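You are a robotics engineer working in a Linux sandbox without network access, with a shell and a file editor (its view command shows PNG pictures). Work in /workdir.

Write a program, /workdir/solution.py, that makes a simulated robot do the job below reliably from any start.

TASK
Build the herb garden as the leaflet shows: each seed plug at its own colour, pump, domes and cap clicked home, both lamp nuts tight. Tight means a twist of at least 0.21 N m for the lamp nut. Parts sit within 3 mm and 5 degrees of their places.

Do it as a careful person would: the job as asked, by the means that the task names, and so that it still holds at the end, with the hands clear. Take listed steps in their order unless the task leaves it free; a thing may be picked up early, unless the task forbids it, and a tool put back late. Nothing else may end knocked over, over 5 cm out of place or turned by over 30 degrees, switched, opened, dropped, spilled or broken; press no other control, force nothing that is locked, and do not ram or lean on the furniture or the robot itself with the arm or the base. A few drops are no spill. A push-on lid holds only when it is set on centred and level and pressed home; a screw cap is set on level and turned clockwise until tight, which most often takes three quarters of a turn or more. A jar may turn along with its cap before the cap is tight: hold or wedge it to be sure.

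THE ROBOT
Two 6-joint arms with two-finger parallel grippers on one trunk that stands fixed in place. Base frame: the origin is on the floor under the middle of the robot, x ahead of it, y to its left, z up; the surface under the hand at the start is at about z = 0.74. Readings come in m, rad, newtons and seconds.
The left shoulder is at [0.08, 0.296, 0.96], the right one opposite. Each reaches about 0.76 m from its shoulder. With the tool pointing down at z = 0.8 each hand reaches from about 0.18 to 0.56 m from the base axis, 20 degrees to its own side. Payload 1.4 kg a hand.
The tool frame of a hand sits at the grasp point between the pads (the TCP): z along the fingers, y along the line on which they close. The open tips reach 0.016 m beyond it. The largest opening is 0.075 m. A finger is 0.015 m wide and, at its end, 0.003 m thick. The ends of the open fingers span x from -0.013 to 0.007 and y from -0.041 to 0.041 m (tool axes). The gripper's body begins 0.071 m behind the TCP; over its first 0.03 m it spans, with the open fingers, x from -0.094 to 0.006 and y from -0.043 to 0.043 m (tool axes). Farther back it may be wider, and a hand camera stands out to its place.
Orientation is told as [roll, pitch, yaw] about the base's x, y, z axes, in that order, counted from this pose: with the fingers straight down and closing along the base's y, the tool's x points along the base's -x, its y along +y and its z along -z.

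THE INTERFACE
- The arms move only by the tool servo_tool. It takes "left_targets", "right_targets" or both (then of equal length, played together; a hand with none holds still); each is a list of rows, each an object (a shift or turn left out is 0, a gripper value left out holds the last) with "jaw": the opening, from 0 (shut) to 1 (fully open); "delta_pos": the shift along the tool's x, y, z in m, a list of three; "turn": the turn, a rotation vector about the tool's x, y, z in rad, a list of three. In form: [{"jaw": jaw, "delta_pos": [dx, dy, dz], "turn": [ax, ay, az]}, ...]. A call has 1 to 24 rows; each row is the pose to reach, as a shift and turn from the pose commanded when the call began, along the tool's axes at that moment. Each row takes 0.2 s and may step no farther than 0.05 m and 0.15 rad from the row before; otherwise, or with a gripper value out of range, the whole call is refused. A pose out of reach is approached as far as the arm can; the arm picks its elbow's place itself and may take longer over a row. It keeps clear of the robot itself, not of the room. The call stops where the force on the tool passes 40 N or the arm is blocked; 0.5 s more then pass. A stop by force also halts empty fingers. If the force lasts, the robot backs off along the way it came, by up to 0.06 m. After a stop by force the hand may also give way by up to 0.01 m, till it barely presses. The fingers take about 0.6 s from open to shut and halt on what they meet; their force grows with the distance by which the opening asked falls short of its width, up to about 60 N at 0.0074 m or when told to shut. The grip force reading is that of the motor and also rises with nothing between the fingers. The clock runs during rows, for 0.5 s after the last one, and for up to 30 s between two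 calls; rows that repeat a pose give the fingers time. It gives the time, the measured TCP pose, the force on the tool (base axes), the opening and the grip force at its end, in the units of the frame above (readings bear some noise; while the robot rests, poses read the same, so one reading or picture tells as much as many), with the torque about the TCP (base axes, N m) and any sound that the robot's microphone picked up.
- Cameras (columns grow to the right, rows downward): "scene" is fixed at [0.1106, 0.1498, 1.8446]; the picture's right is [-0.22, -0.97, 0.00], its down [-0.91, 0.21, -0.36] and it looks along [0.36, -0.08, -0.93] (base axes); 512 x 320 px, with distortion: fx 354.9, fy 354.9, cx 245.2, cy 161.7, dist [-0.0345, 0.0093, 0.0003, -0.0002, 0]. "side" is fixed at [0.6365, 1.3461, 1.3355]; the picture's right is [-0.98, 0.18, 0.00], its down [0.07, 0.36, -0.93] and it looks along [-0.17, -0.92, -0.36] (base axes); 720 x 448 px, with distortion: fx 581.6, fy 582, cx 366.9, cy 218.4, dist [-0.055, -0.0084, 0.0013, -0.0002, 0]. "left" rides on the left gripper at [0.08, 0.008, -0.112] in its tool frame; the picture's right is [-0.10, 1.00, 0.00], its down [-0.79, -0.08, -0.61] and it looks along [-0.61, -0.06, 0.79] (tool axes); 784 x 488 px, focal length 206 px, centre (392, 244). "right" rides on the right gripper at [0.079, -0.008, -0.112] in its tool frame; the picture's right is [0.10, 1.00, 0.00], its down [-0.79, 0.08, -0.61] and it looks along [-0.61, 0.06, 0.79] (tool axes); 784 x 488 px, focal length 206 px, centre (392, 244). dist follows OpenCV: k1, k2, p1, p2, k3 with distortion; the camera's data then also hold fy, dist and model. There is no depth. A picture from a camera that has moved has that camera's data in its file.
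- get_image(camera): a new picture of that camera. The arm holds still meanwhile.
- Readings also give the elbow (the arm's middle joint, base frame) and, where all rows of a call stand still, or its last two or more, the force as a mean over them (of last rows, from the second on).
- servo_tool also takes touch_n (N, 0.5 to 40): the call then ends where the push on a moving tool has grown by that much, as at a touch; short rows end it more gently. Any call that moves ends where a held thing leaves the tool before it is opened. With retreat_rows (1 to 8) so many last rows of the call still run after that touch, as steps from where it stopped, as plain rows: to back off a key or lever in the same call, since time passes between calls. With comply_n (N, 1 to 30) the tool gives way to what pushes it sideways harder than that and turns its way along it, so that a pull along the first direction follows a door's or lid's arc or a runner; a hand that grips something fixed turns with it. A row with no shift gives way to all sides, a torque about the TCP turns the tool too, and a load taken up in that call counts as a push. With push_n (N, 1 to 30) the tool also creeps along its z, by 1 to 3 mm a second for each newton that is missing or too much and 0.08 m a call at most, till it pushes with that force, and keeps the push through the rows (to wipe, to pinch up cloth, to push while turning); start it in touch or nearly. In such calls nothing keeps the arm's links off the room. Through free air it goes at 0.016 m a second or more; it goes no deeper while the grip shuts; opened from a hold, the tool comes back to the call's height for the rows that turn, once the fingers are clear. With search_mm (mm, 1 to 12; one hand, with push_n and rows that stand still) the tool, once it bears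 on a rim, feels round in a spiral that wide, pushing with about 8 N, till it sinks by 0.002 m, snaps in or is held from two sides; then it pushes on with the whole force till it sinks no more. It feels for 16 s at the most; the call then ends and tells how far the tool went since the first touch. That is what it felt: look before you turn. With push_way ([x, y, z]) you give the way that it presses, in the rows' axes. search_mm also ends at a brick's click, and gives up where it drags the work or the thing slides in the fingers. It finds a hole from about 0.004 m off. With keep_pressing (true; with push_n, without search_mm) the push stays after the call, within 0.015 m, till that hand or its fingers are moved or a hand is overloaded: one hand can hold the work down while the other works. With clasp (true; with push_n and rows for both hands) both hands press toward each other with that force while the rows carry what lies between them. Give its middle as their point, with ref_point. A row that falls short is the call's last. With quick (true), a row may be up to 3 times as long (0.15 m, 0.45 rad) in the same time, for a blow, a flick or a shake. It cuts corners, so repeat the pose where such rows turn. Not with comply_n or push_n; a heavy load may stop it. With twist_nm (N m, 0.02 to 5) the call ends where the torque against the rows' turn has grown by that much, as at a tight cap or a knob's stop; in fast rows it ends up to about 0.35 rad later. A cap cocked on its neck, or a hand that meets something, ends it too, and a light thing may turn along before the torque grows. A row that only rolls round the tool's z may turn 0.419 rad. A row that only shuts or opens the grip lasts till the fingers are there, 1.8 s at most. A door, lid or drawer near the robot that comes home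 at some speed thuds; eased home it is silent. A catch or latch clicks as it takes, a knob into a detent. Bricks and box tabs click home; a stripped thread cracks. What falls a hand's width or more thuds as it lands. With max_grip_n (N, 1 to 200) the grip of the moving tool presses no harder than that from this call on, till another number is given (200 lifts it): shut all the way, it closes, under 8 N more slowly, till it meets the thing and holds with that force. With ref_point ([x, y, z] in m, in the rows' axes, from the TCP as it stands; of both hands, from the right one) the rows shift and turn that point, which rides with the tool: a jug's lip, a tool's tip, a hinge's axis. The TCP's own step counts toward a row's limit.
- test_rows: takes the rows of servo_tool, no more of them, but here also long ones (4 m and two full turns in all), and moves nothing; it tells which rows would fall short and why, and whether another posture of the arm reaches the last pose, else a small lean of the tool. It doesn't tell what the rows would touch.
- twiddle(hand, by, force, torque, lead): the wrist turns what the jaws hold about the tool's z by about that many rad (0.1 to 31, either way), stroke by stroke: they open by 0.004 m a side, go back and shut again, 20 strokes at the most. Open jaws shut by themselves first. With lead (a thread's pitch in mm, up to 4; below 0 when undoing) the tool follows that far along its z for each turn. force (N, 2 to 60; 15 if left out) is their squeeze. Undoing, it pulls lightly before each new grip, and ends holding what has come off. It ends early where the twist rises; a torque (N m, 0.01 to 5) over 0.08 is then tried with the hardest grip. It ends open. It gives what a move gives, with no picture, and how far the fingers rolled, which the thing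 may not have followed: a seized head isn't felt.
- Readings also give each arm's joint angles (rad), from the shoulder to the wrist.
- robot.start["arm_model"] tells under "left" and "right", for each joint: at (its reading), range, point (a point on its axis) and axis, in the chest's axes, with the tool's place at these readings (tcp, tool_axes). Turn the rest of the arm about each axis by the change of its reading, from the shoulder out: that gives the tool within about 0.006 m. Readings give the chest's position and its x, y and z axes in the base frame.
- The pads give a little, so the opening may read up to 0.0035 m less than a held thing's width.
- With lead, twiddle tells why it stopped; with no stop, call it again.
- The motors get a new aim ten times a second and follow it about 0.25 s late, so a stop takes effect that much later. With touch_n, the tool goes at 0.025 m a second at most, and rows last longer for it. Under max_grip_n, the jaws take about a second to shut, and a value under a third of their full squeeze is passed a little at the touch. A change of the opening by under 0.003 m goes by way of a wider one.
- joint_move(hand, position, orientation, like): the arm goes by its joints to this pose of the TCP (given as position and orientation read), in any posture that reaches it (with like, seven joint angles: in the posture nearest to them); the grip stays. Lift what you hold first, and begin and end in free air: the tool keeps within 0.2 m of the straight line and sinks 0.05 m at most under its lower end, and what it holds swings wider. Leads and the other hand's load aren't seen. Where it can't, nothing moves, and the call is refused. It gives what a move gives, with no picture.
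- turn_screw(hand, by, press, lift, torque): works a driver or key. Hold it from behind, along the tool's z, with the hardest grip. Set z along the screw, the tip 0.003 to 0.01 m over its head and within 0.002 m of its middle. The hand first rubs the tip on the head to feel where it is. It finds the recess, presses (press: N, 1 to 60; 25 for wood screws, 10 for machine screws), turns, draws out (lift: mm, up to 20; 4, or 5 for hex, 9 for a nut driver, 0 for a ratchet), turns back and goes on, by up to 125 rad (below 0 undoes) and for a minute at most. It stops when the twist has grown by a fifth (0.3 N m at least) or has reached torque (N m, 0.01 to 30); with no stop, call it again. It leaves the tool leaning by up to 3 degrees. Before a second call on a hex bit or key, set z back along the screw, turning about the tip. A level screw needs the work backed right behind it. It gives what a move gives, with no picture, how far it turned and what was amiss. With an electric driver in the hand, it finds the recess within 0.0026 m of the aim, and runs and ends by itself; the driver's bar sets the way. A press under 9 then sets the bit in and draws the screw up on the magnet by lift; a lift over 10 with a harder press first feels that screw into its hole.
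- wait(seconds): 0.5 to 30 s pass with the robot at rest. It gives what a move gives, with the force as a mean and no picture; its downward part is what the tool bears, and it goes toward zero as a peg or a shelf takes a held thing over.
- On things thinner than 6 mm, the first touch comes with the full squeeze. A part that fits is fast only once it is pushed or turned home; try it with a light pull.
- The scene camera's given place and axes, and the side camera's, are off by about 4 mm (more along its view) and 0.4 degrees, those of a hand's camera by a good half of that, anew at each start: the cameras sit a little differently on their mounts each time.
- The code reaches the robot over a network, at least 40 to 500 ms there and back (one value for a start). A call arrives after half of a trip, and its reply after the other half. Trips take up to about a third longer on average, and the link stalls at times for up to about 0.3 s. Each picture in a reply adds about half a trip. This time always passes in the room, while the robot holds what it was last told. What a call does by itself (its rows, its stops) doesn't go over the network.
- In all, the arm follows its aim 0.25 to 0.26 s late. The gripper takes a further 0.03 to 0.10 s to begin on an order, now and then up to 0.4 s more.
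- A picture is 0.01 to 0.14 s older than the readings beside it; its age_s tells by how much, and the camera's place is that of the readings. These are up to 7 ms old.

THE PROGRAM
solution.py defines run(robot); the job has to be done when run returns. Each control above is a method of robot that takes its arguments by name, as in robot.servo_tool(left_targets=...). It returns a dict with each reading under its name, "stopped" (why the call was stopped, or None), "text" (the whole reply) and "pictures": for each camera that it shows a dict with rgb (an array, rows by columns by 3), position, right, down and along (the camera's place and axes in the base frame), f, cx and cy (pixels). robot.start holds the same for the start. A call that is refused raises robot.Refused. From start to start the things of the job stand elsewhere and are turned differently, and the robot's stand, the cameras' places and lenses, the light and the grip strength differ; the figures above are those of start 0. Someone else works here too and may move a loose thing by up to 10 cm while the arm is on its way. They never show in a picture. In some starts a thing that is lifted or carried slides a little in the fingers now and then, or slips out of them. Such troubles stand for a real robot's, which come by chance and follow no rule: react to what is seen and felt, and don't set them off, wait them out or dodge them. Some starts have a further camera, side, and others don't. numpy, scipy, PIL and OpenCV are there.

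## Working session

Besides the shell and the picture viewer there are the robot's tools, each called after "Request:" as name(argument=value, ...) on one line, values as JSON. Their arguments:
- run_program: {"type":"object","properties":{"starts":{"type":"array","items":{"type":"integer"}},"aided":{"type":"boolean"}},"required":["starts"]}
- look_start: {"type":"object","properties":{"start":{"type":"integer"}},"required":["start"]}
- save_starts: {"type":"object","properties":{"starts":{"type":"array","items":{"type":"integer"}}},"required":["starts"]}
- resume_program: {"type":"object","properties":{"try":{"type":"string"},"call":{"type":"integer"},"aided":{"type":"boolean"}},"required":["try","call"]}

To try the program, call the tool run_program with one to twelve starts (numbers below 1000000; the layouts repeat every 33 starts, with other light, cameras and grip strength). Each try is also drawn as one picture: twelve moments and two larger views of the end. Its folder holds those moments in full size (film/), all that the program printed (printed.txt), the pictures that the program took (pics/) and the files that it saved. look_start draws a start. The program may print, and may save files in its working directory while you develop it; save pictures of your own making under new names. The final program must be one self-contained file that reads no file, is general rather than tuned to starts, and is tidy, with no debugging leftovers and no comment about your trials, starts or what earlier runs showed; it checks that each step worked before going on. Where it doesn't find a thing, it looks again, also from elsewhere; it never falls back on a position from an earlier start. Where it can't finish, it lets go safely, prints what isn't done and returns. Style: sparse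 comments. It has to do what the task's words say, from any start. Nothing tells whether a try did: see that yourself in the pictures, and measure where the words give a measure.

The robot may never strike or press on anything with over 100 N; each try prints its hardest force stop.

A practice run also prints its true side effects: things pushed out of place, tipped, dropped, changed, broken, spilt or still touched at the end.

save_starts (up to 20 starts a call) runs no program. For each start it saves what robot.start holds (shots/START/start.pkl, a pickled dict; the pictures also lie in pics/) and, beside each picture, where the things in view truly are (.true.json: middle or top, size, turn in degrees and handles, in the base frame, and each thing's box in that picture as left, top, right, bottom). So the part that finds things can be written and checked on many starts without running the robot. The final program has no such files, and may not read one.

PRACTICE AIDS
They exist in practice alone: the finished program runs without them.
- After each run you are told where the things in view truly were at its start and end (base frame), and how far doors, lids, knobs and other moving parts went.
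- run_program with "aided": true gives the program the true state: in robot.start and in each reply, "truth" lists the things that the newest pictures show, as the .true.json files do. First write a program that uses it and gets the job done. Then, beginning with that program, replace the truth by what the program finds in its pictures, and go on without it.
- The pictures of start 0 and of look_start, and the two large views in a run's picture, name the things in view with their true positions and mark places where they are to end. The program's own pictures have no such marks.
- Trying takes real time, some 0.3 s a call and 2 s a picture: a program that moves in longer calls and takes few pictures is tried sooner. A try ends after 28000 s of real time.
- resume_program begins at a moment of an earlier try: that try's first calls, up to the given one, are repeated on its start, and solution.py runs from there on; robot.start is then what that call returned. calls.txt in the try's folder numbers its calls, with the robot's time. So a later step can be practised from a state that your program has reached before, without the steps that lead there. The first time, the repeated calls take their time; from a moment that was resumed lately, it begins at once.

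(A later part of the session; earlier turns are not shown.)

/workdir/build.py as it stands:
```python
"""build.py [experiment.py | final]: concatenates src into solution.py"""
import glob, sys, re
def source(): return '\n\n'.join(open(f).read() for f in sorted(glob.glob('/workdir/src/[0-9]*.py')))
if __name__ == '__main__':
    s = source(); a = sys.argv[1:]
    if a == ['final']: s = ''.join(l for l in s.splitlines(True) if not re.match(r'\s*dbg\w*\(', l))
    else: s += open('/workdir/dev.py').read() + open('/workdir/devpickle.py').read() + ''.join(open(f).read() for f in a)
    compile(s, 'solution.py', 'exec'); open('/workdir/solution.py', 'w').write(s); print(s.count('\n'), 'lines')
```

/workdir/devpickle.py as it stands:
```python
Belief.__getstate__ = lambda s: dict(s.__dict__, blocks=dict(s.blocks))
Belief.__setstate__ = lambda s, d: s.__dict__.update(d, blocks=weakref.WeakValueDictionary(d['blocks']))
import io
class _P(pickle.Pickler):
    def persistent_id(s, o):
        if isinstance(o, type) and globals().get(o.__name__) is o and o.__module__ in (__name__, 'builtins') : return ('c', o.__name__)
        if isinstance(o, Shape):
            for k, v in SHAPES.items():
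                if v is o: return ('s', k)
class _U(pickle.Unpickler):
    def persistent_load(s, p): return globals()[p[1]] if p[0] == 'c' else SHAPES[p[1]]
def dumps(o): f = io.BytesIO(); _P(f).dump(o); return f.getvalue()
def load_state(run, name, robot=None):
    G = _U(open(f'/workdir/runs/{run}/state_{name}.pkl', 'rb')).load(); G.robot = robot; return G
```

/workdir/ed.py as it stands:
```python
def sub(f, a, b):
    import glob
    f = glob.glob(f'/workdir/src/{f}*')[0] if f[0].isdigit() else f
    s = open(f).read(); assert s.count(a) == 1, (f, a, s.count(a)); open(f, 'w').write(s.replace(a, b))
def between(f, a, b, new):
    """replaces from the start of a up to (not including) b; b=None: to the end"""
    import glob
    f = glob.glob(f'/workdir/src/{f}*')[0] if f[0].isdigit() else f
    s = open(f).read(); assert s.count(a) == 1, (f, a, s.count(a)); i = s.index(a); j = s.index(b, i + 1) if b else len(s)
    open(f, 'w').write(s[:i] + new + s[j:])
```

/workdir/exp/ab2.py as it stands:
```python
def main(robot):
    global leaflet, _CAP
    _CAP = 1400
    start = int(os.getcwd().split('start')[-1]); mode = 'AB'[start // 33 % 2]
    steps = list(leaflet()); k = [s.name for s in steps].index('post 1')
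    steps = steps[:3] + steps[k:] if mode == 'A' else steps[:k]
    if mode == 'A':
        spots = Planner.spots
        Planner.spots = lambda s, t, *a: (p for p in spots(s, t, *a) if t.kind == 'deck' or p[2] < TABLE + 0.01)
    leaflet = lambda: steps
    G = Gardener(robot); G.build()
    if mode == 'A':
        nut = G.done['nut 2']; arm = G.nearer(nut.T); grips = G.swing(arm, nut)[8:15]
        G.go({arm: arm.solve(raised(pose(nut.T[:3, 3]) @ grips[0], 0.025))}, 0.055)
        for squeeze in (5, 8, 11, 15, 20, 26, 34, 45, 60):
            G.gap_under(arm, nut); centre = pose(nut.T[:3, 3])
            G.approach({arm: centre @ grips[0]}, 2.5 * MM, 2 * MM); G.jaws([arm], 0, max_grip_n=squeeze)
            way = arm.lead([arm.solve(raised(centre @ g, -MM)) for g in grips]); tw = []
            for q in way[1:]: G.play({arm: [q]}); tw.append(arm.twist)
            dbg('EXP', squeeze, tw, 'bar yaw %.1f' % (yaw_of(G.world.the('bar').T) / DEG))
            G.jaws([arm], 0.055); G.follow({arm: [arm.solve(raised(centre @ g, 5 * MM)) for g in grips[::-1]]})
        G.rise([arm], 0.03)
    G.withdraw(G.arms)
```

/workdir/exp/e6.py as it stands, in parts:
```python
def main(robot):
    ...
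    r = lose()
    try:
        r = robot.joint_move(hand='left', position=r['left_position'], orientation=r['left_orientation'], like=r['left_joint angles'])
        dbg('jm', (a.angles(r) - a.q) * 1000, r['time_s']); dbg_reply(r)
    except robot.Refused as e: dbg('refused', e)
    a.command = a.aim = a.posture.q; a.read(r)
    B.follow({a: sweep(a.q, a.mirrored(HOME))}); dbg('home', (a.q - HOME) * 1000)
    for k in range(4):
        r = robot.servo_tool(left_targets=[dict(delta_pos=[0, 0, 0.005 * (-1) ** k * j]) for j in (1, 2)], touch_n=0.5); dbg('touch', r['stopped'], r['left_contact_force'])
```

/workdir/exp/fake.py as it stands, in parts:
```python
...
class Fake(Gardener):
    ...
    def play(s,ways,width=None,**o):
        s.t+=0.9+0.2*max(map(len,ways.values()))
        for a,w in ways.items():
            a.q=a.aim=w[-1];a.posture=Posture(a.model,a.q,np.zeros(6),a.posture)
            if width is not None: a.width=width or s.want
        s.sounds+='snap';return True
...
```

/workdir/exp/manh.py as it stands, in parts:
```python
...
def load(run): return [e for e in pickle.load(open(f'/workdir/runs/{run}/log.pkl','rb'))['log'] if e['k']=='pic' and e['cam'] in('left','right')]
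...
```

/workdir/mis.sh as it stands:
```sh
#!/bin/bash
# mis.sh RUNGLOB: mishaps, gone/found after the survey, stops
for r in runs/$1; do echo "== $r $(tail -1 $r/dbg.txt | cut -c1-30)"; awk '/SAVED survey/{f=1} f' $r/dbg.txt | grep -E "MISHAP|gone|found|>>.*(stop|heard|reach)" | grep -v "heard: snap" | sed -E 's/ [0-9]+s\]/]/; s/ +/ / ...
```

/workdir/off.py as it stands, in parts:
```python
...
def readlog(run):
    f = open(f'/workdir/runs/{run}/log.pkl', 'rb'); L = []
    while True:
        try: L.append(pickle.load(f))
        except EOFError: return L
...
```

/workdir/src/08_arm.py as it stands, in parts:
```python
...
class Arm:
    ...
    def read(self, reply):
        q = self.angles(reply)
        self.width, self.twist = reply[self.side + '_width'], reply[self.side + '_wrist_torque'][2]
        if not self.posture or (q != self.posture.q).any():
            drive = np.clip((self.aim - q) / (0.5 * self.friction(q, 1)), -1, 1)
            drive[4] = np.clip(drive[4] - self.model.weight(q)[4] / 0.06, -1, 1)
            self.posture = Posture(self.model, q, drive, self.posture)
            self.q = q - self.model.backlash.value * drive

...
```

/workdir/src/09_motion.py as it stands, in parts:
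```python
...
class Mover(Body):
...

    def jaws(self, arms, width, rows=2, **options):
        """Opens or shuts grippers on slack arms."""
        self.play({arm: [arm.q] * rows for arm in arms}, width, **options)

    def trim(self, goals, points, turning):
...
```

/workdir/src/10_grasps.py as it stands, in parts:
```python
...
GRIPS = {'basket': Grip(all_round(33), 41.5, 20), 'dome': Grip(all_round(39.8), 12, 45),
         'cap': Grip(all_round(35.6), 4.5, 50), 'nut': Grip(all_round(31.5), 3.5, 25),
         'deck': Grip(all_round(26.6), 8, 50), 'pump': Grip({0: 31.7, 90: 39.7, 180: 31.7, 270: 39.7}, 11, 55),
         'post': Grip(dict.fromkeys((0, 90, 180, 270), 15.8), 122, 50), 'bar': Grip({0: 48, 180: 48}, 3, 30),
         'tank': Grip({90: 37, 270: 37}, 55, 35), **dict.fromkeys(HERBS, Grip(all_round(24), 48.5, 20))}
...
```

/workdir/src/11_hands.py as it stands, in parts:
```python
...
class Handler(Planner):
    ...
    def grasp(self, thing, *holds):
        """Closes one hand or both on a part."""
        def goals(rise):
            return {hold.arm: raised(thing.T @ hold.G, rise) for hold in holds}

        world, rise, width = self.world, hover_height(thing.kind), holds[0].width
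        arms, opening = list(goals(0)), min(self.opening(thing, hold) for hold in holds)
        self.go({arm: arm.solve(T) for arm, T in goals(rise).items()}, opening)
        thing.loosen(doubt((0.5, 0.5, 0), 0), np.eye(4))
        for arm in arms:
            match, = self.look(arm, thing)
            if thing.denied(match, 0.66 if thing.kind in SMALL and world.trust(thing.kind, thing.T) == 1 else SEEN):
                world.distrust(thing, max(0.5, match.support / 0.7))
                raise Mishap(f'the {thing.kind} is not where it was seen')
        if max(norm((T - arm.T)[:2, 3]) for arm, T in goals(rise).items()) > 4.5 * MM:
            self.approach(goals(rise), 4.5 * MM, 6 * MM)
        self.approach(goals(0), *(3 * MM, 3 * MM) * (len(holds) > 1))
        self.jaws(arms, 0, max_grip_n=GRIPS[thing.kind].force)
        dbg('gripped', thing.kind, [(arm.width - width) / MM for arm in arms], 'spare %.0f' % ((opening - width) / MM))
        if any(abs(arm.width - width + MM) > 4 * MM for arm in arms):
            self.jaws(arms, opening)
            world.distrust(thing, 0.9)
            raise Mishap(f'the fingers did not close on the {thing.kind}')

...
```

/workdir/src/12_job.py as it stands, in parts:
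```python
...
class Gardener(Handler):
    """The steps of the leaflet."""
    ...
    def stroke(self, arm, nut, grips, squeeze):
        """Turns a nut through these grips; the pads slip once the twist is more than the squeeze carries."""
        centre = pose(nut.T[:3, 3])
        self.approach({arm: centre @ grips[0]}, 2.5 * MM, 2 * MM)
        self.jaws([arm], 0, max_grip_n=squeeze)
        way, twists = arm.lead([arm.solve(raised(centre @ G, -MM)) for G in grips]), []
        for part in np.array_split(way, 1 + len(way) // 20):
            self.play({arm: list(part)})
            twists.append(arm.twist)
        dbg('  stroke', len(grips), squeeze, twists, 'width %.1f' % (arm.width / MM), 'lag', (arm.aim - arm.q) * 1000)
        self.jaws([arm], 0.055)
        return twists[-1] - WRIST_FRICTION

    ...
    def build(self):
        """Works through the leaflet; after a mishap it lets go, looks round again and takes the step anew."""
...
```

```bash
cd /workdir; grep -h "gripped" runs/027_start{198,202,236,252}/dbg.txt | cut -c1-110 | awk 'NR%2==0' | head -40; python - <<'E'
import pickle
f=open('runs/027_start198/log.pkl','rb');n=0;prev=None
try:
  while 1:
    name,kw,r=pickle.load(f)
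    if 'max_grip_n' in kw and n<80:
        print(n,kw, prev['time_s'],r['time_s'],prev['right_width'],r['right_width'],r['right_gripper_force'],r['text'][-200:])
    if 'right_width' in r: prev=r
    n+=1
except EOFError: pass
E
```

```text
[58 109s] gripped basil [14.100000000000001] spare 26
[122 207s] gripped basil [14.699999999999998] spare 26
[182 312s] gripped basil [14.399999999999995] spare 26
[42 92s] gripped cap [-1.5000000000000013] spare 26
[89 170s] gripped nut [-2.3] spare 26
[140 258s] gripped nut [1.5000000000000013] spare 26
[221 382s] gripped tank [1.800000000000003, -0.5999999999999963] spare 26
[257 444s] gripped deck [0.1999999999999988] spare 26
[294 517s] gripped post [-0.700000000000001] spare 26
[356 616s] gripped bar [-0.30000000000000165, 0.0] spare 14
[451 750s] gripped nut [5.6000000000000005] spare 26
[514 846s] gripped nut [6.499999999999999] spare 26
[28 67s] gripped pump [-0.5000000000000073] spare 26
[54 108s] gripped nut [6.3] spare 26
[116 209s] gripped nut [7.399999999999997] spare 26
[160 284s] gripped nut [0.3999999999999976] spare 26
[189 334s] gripped pump [-0.6000000000000033] spare 26
[226 398s] gripped basket [10.9] spare 26
[288 494s] gripped basket [9.599999999999998] spare 26
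[349 587s] gripped basket [10.399999999999999] spare 26
[28 64s] gripped pump [-0.3000000000000086] spare 26
[63 117s] gripped nut [5.8] spare 26
[142 257s] gripped nut [4.700000000000003] spare 20
[214 383s] gripped nut [2.2000000000000006] spare 26
[241 431s] gripped pump [-0.5000000000000073] spare 23
[296 521s] gripped deck [0.3999999999999976] spare 26
[349 613s] gripped basket [10.599999999999998] spare 26
[410 712s] gripped basket [9.899999999999999] spare 26
[470 809s] gripped basket [9.299999999999995] spare 26
28 {'max_grip_n': 20, 'right_targets': [{'delta_pos': [-0.0076645, -0.0022072, -0.0115071], 'turn': [-0.0176102, -0.0198079, -0.002292], 'jaw': 0.0}, {'delta_pos': [-0.0076645, -0.0022072, -0.0115071], 'turn': [-0.0176102, -0.0198079, -0.002292], 'jaw': 0.0}]} 62.0 63.0 0.0499 0.0383 0.2 27]
right_elbow: [0.22, -0.198, 1.1622]
right joints allow a turn about the tool's z of: [1.92, -2.269]
chest position: [0.0, 0.0, 0.96]
chest axes: [[1.0, 0.0, 0.0], [0.0, 1.0, 0.0], [0.0, 0.0, 1.0]]
58 {'max_grip_n': 20, 'right_targets': [{'delta_pos': [-0.0044519, -0.0055089, -0.0101858], 'turn': [0.0066116, -0.0257702, 0.012799], 'jaw': 0.0}, {'delta_pos': [-0.0044519, -0.0055089, -0.0101858], 'turn': [0.0066116, -0.0257702, 0.012799], 'jaw': 0.0}]} 107.8 108.8 0.0506 0.0381 0.0 
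right_elbow: [0.2173, -0.195, 1.1637]
right joints allow a turn about the tool's z of: [2.793, -1.396]
chest position: [0.0, 0.0, 0.96]
chest axes: [[1.0, 0.0, 0.0], [0.0, 1.0, 0.0], [0.0, 0.0, 1.0]]
```

```bash
cd /workdir && python - <<'E'
from ed import *
sub('09','''    def jaws(self, arms, width, rows=2, **options):
        """Opens or shuts grippers on slack arms."""
        self.play({arm: [arm.q] * rows for arm in arms}, width, **options)
''','''    def jaws(self, arms, width):
        """Sets the opening of grippers on slack arms."""
        self.play({arm: [arm.q] * 2 for arm in arms}, width)

    def shut(self, arms, force):
        """Closes grippers on slack arms till they squeeze; the lighter the squeeze, the longer that takes."""
        ways = {arm: [arm.q] * (2 + int(100 / force)) for arm in arms}
        for _ in range(4):
            self.play(ways, 0, max_grip_n=force)
            if min(arm.squeeze for arm in arms) > 0.5 * force:
                break
''')
sub('08',"""        self.width, self.twist = reply[self.side + '_width'], reply[self.side + '_wrist_torque'][2]
""","""        self.width, self.squeeze = reply[self.side + '_width'], reply[self.side + '_gripper_force']
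        self.twist = reply[self.side + '_wrist_torque'][2]
""")
sub('11',"self.jaws(arms, 0, max_grip_n=GRIPS[thing.kind].force)","self.shut(arms, GRIPS[thing.kind].force)")
sub('12',"self.jaws([arm], 0, max_grip_n=squeeze)","self.shut([arm], squeeze)")
s=open('exp/ab2.py').read().replace("G.jaws([arm], 0, max_grip_n=squeeze)","G.shut([arm], squeeze)");open('exp/ab2.py','w').write(s)
import pickle,glob
for run in ('027_start202','026_start165'):
  f=open(f'runs/{run}/log.pkl','rb');n=0;prev=None;out=[]
  try:
    while 1:
      name,kw,r=pickle.load(f)
      if 'max_grip_n' in kw:
        s='left' if 'left_targets' in kw else 'right'
        out.append('%d:%.0f>%.0f/%.0fN'%(kw['max_grip_n'],prev[s+'_width']*1000,r[s+'_width']*1000,r[s+'_gripper_force']))
      if 'right_width' in r: prev=r
  except EOFError: print(*out)
E
grep -n "jaws(" src/*.py | cut -c1-120; ./mis.sh "027_start202" 3 | head -30; grep -hE -A12 "corner" runs/027_start{202,236,252}/dbg.txt | grep -E "corner|nested|in seat|down" | cut -c1-150
```

```text
55:58>31/52N 50:62>34/52N 25:57>37/0N 25:58>29/23N 25:57>37/0N 25:57>33/0N 35:63>41/0N 35:63>39/0N 55:58>31/52N 50:52>27/52N 50:42>15/52N 50:42>15/52N 50:42>15/52N 30:62>48/26N 25:58>36/0N 25:57>37/0N 25:57>37/0N 25:58>38/0N 25:57>37/0N
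20:38>26/0N 20:39>27/0N 20:38>24/0N 55:46>31/61N 50:49>35/48N 25:46>30/0N 25:46>30/0N 35:51>37/37N 55:46>31/60N 50:40>27/46N 20:47>35/0N 20:47>34/0N 20:47>35/0N 20:47>35/0N 20:38>26/0N 20:38>26/0N 20:38>26/0N 20:38>27/0N 20:38>26/0N 45:54>38/33N 45:54>38/34N 45:54>38/42N 45:53>38/33N 45:54>39/35N 45:53>38/29N 50:49>34/47N
src/09_motion.py:148:    def jaws(self, arms, width):
src/11_hands.py:93:            self.jaws(arms, opening)
src/11_hands.py:124:        self.jaws([arm], arm.width + SPARE)
src/11_hands.py:291:            self.jaws([arm], 0.016)
src/12_job.py:118:        self.jaws(self.arms, holds[0].width + SPARE)
src/12_job.py:196:        self.jaws(self.arms, holds[0].width + SPARE)
src/12_job.py:260:        self.jaws([arm], 0.055)
src/12_job.py:348:            self.jaws(shut, max(arm.width for arm in shut) + SPARE)
== runs/027_start202 [547 896s] cpu 66.634423787
[59] MISHAP tank within reach the fingers did not close on the nut
[84] gone nut
[84] found nut [ 0.36 -0.111 0.741] 0.58 0
[264 458s]   corner [-7.479 -4.989 15.018] [2.915 5.298]
[267 462s]   corner [-7.652 -5.744  1.99 ] [3.043 5.357]
[268 467s]   nested [-1.1   -1.316  0.255 -0.262  0.054  0.12 ]
[268 467s]   down [-1.414  0.971  0.254]
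[269 467s]   in seat [-1.354 -1.555  0.16 ] [0.067 0.303]
[272 470s]   in seat [-1.127 -1.165 -0.377] [-0.045  0.412]
[272 470s]   in seat [629.442  10.063 -32.236] [-0.316  0.111]
[214 379s]   corner [-6.899 -4.076 15.59 ] [-2.719 -5.397]
[217 382s]   corner [-7.694 -4.875  1.561] [-2.706 -5.817]
[218 387s]   nested [ 0.521 -1.01   1.776 -0.114  0.337  0.141]
[218 387s]   down [1.025 0.457 1.784]
[219 387s]   in seat [ 0.07  -0.002  1.93 ] [0.001 0.366]
[222 390s]   in seat [ 0.086 -0.174  0.25 ] [-0.092 -0.278]
[222 390s]   in seat [481.89  146.273 -30.684] [ 0.064 -0.426]
[301 532s]   corner [-8.216 -6.08  15.94 ] [2.762 5.429]
[304 535s]   corner [-6.143 -3.891  3.167] [2.736 5.466]
[305 541s]   nested [-1.549 -1.669  0.813  0.052  0.497  0.179]
[305 541s]   down [-1.669  1.552  0.807]
[306 541s]   in seat [-1.313 -1.414  0.41 ] [0.115 0.113]
[309 544s]   in seat [-0.672 -0.945 -0.006] [ 0.108 -0.147]
[309 544s]   in seat [-152.304  213.018  -30.939] [0.11 0.08]
```

```bash
cd /workdir && cat > exp/smoke.py <<'E'

def main(robot):
    global _CAP
    _CAP = 100
    Gardener(robot).build()
E
python build.py exp/smoke.py
```

```text
2547 lines
```

Request:
run_program(starts=[198])

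```text
start 198: the program ran to its end; ended at 103 s after 62 calls; force stops 0; side effects: none; picture: runs/028_start198/film.png
truly, at the start (base frame, m): garden tank middle [0.56, 0.069, 0.775], turned -77.0 degrees; pod deck middle [0.441, 0.367, 0.751], turned 3.0 degrees; pod basket middle [0.605, 0.493, 0.764], turned 143.0 degrees; basil seed plug middle [0.423, -0.075, 0.77], turned 12.0 degrees; pod basket middle [0.477, 0.553, 0.764], turned 85.0 degrees; thyme seed plug middle [0.496, -0.166, 0.776], turned -90.0 degrees; pod basket middle [0.729, 0.317, 0.764], turned -17.0 degrees; dill seed plug middle [0.664, -0.163, 0.751], turned 77.0 degrees; pod basket middle [0.349, 0.539, 0.764], turned 40.0 degrees; chive seed plug middle [0.376, -0.166, 0.776], turned -90.0 degrees; lamp bar middle [0.316, 0.064, 0.748], turned -94.0 degrees; lamp post middle [0.571, -0.321, 0.835], turned -117.0 degrees; lamp post middle [0.646, -0.359, 0.835], turned -117.0 degrees; water pump middle [0.391, 0.247, 0.758], turned 167.0 degrees; pod dome middle [0.324, -0.245, 0.758], turned 64.0 degrees; pod dome middle [0.408, -0.262, 0.758], turned -93.0 degrees
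truly, at the end (base frame, m): garden tank middle [0.56, 0.069, 0.775], turned -77.0 degrees; pod deck middle [0.441, 0.367, 0.751], turned 3.0 degrees; pod basket middle [0.605, 0.493, 0.764], turned 143.0 degrees; basil seed plug middle [0.313, 0.052, 0.786], turned 42.0 degrees; pod basket middle [0.477, 0.553, 0.764], turned 85.0 degrees; thyme seed plug middle [0.496, -0.166, 0.776], turned -90.0 degrees; pod basket middle [0.729, 0.317, 0.764], turned -17.0 degrees; dill seed plug middle [0.664, -0.163, 0.751], turned 77.0 degrees; pod basket middle [0.349, 0.539, 0.764], turned 40.0 degrees; chive seed plug middle [0.376, -0.166, 0.776], turned -90.0 degrees; lamp bar middle [0.316, 0.064, 0.748], turned -94.0 degrees; lamp post middle [0.571, -0.321, 0.835], turned -117.0 degrees; lamp post middle [0.646, -0.359, 0.835], turned -117.0 degrees; water pump middle [0.407, 0.162, 0.758], turned 170.0 degrees; pod dome middle [0.324, -0.245, 0.758], turned 64.0 degrees; pod dome middle [0.408, -0.262, 0.758], turned -93.0 degrees
 2497, in call
    if s.t > _CAP: raise RuntimeError('sim time cap')
                   ^^^^^^^^^^^^^^^^^^^^^^^^^^^^^^^^^^
RuntimeError: sim time cap
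```

```bash
cd /workdir; grep -v "look" runs/028_start198/dbg.txt | tail -22 | cut -c1-130
```

```text
    ~~~~~~~~~~~~~~~~~~~~~^^
  File "solution.py", line 2454, in build
    self.resurvey(step.kind)
    ~~~~~~~~~~~~~^^^^^^^^^^^
  File "solution.py", line 1481, in resurvey
    views += self.tour(variant)
             ~~~~~~~~~^^^^^^^^^
  File "solution.py", line 1459, in tour
    views.extend(self.picture(arm) for arm in self.arms)
    ~~~~~~~~~~~~^^^^^^^^^^^^^^^^^^^^^^^^^^^^^^^^^^^^^^^^
  File "solution.py", line 1459, in <genexpr>
    views.extend(self.picture(arm) for arm in self.arms)
                 ~~~~~~~~~~~~^^^^^
  File "solution.py", line 1405, in picture
    return View(arm, self.other(arm), self.robot.get_image(camera=arm.side)['pictures'][arm.side])
                                      ~~~~~~~~~~~~~~~~~~~~^^^^^^^^^^^^^^^^^
  File "solution.py", line 2497, in call
    if s.t > _CAP: raise RuntimeError('sim time cap')
                   ^^^^^^^^^^^^^^^^^^^^^^^^^^^^^^^^^^
RuntimeError: sim time cap

[62 102s] cpu 18.942235965
```

```bash
cd /workdir && grep -E "gripped|MISHAP" runs/028_start198/dbg.txt; python build.py exp/ab2.py
```

```text
[29 55s] gripped basil [-1.6000000000000008] spare 26
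[40 72s] MISHAP tank within reach the pump is not where it was seen
2566 lines
```

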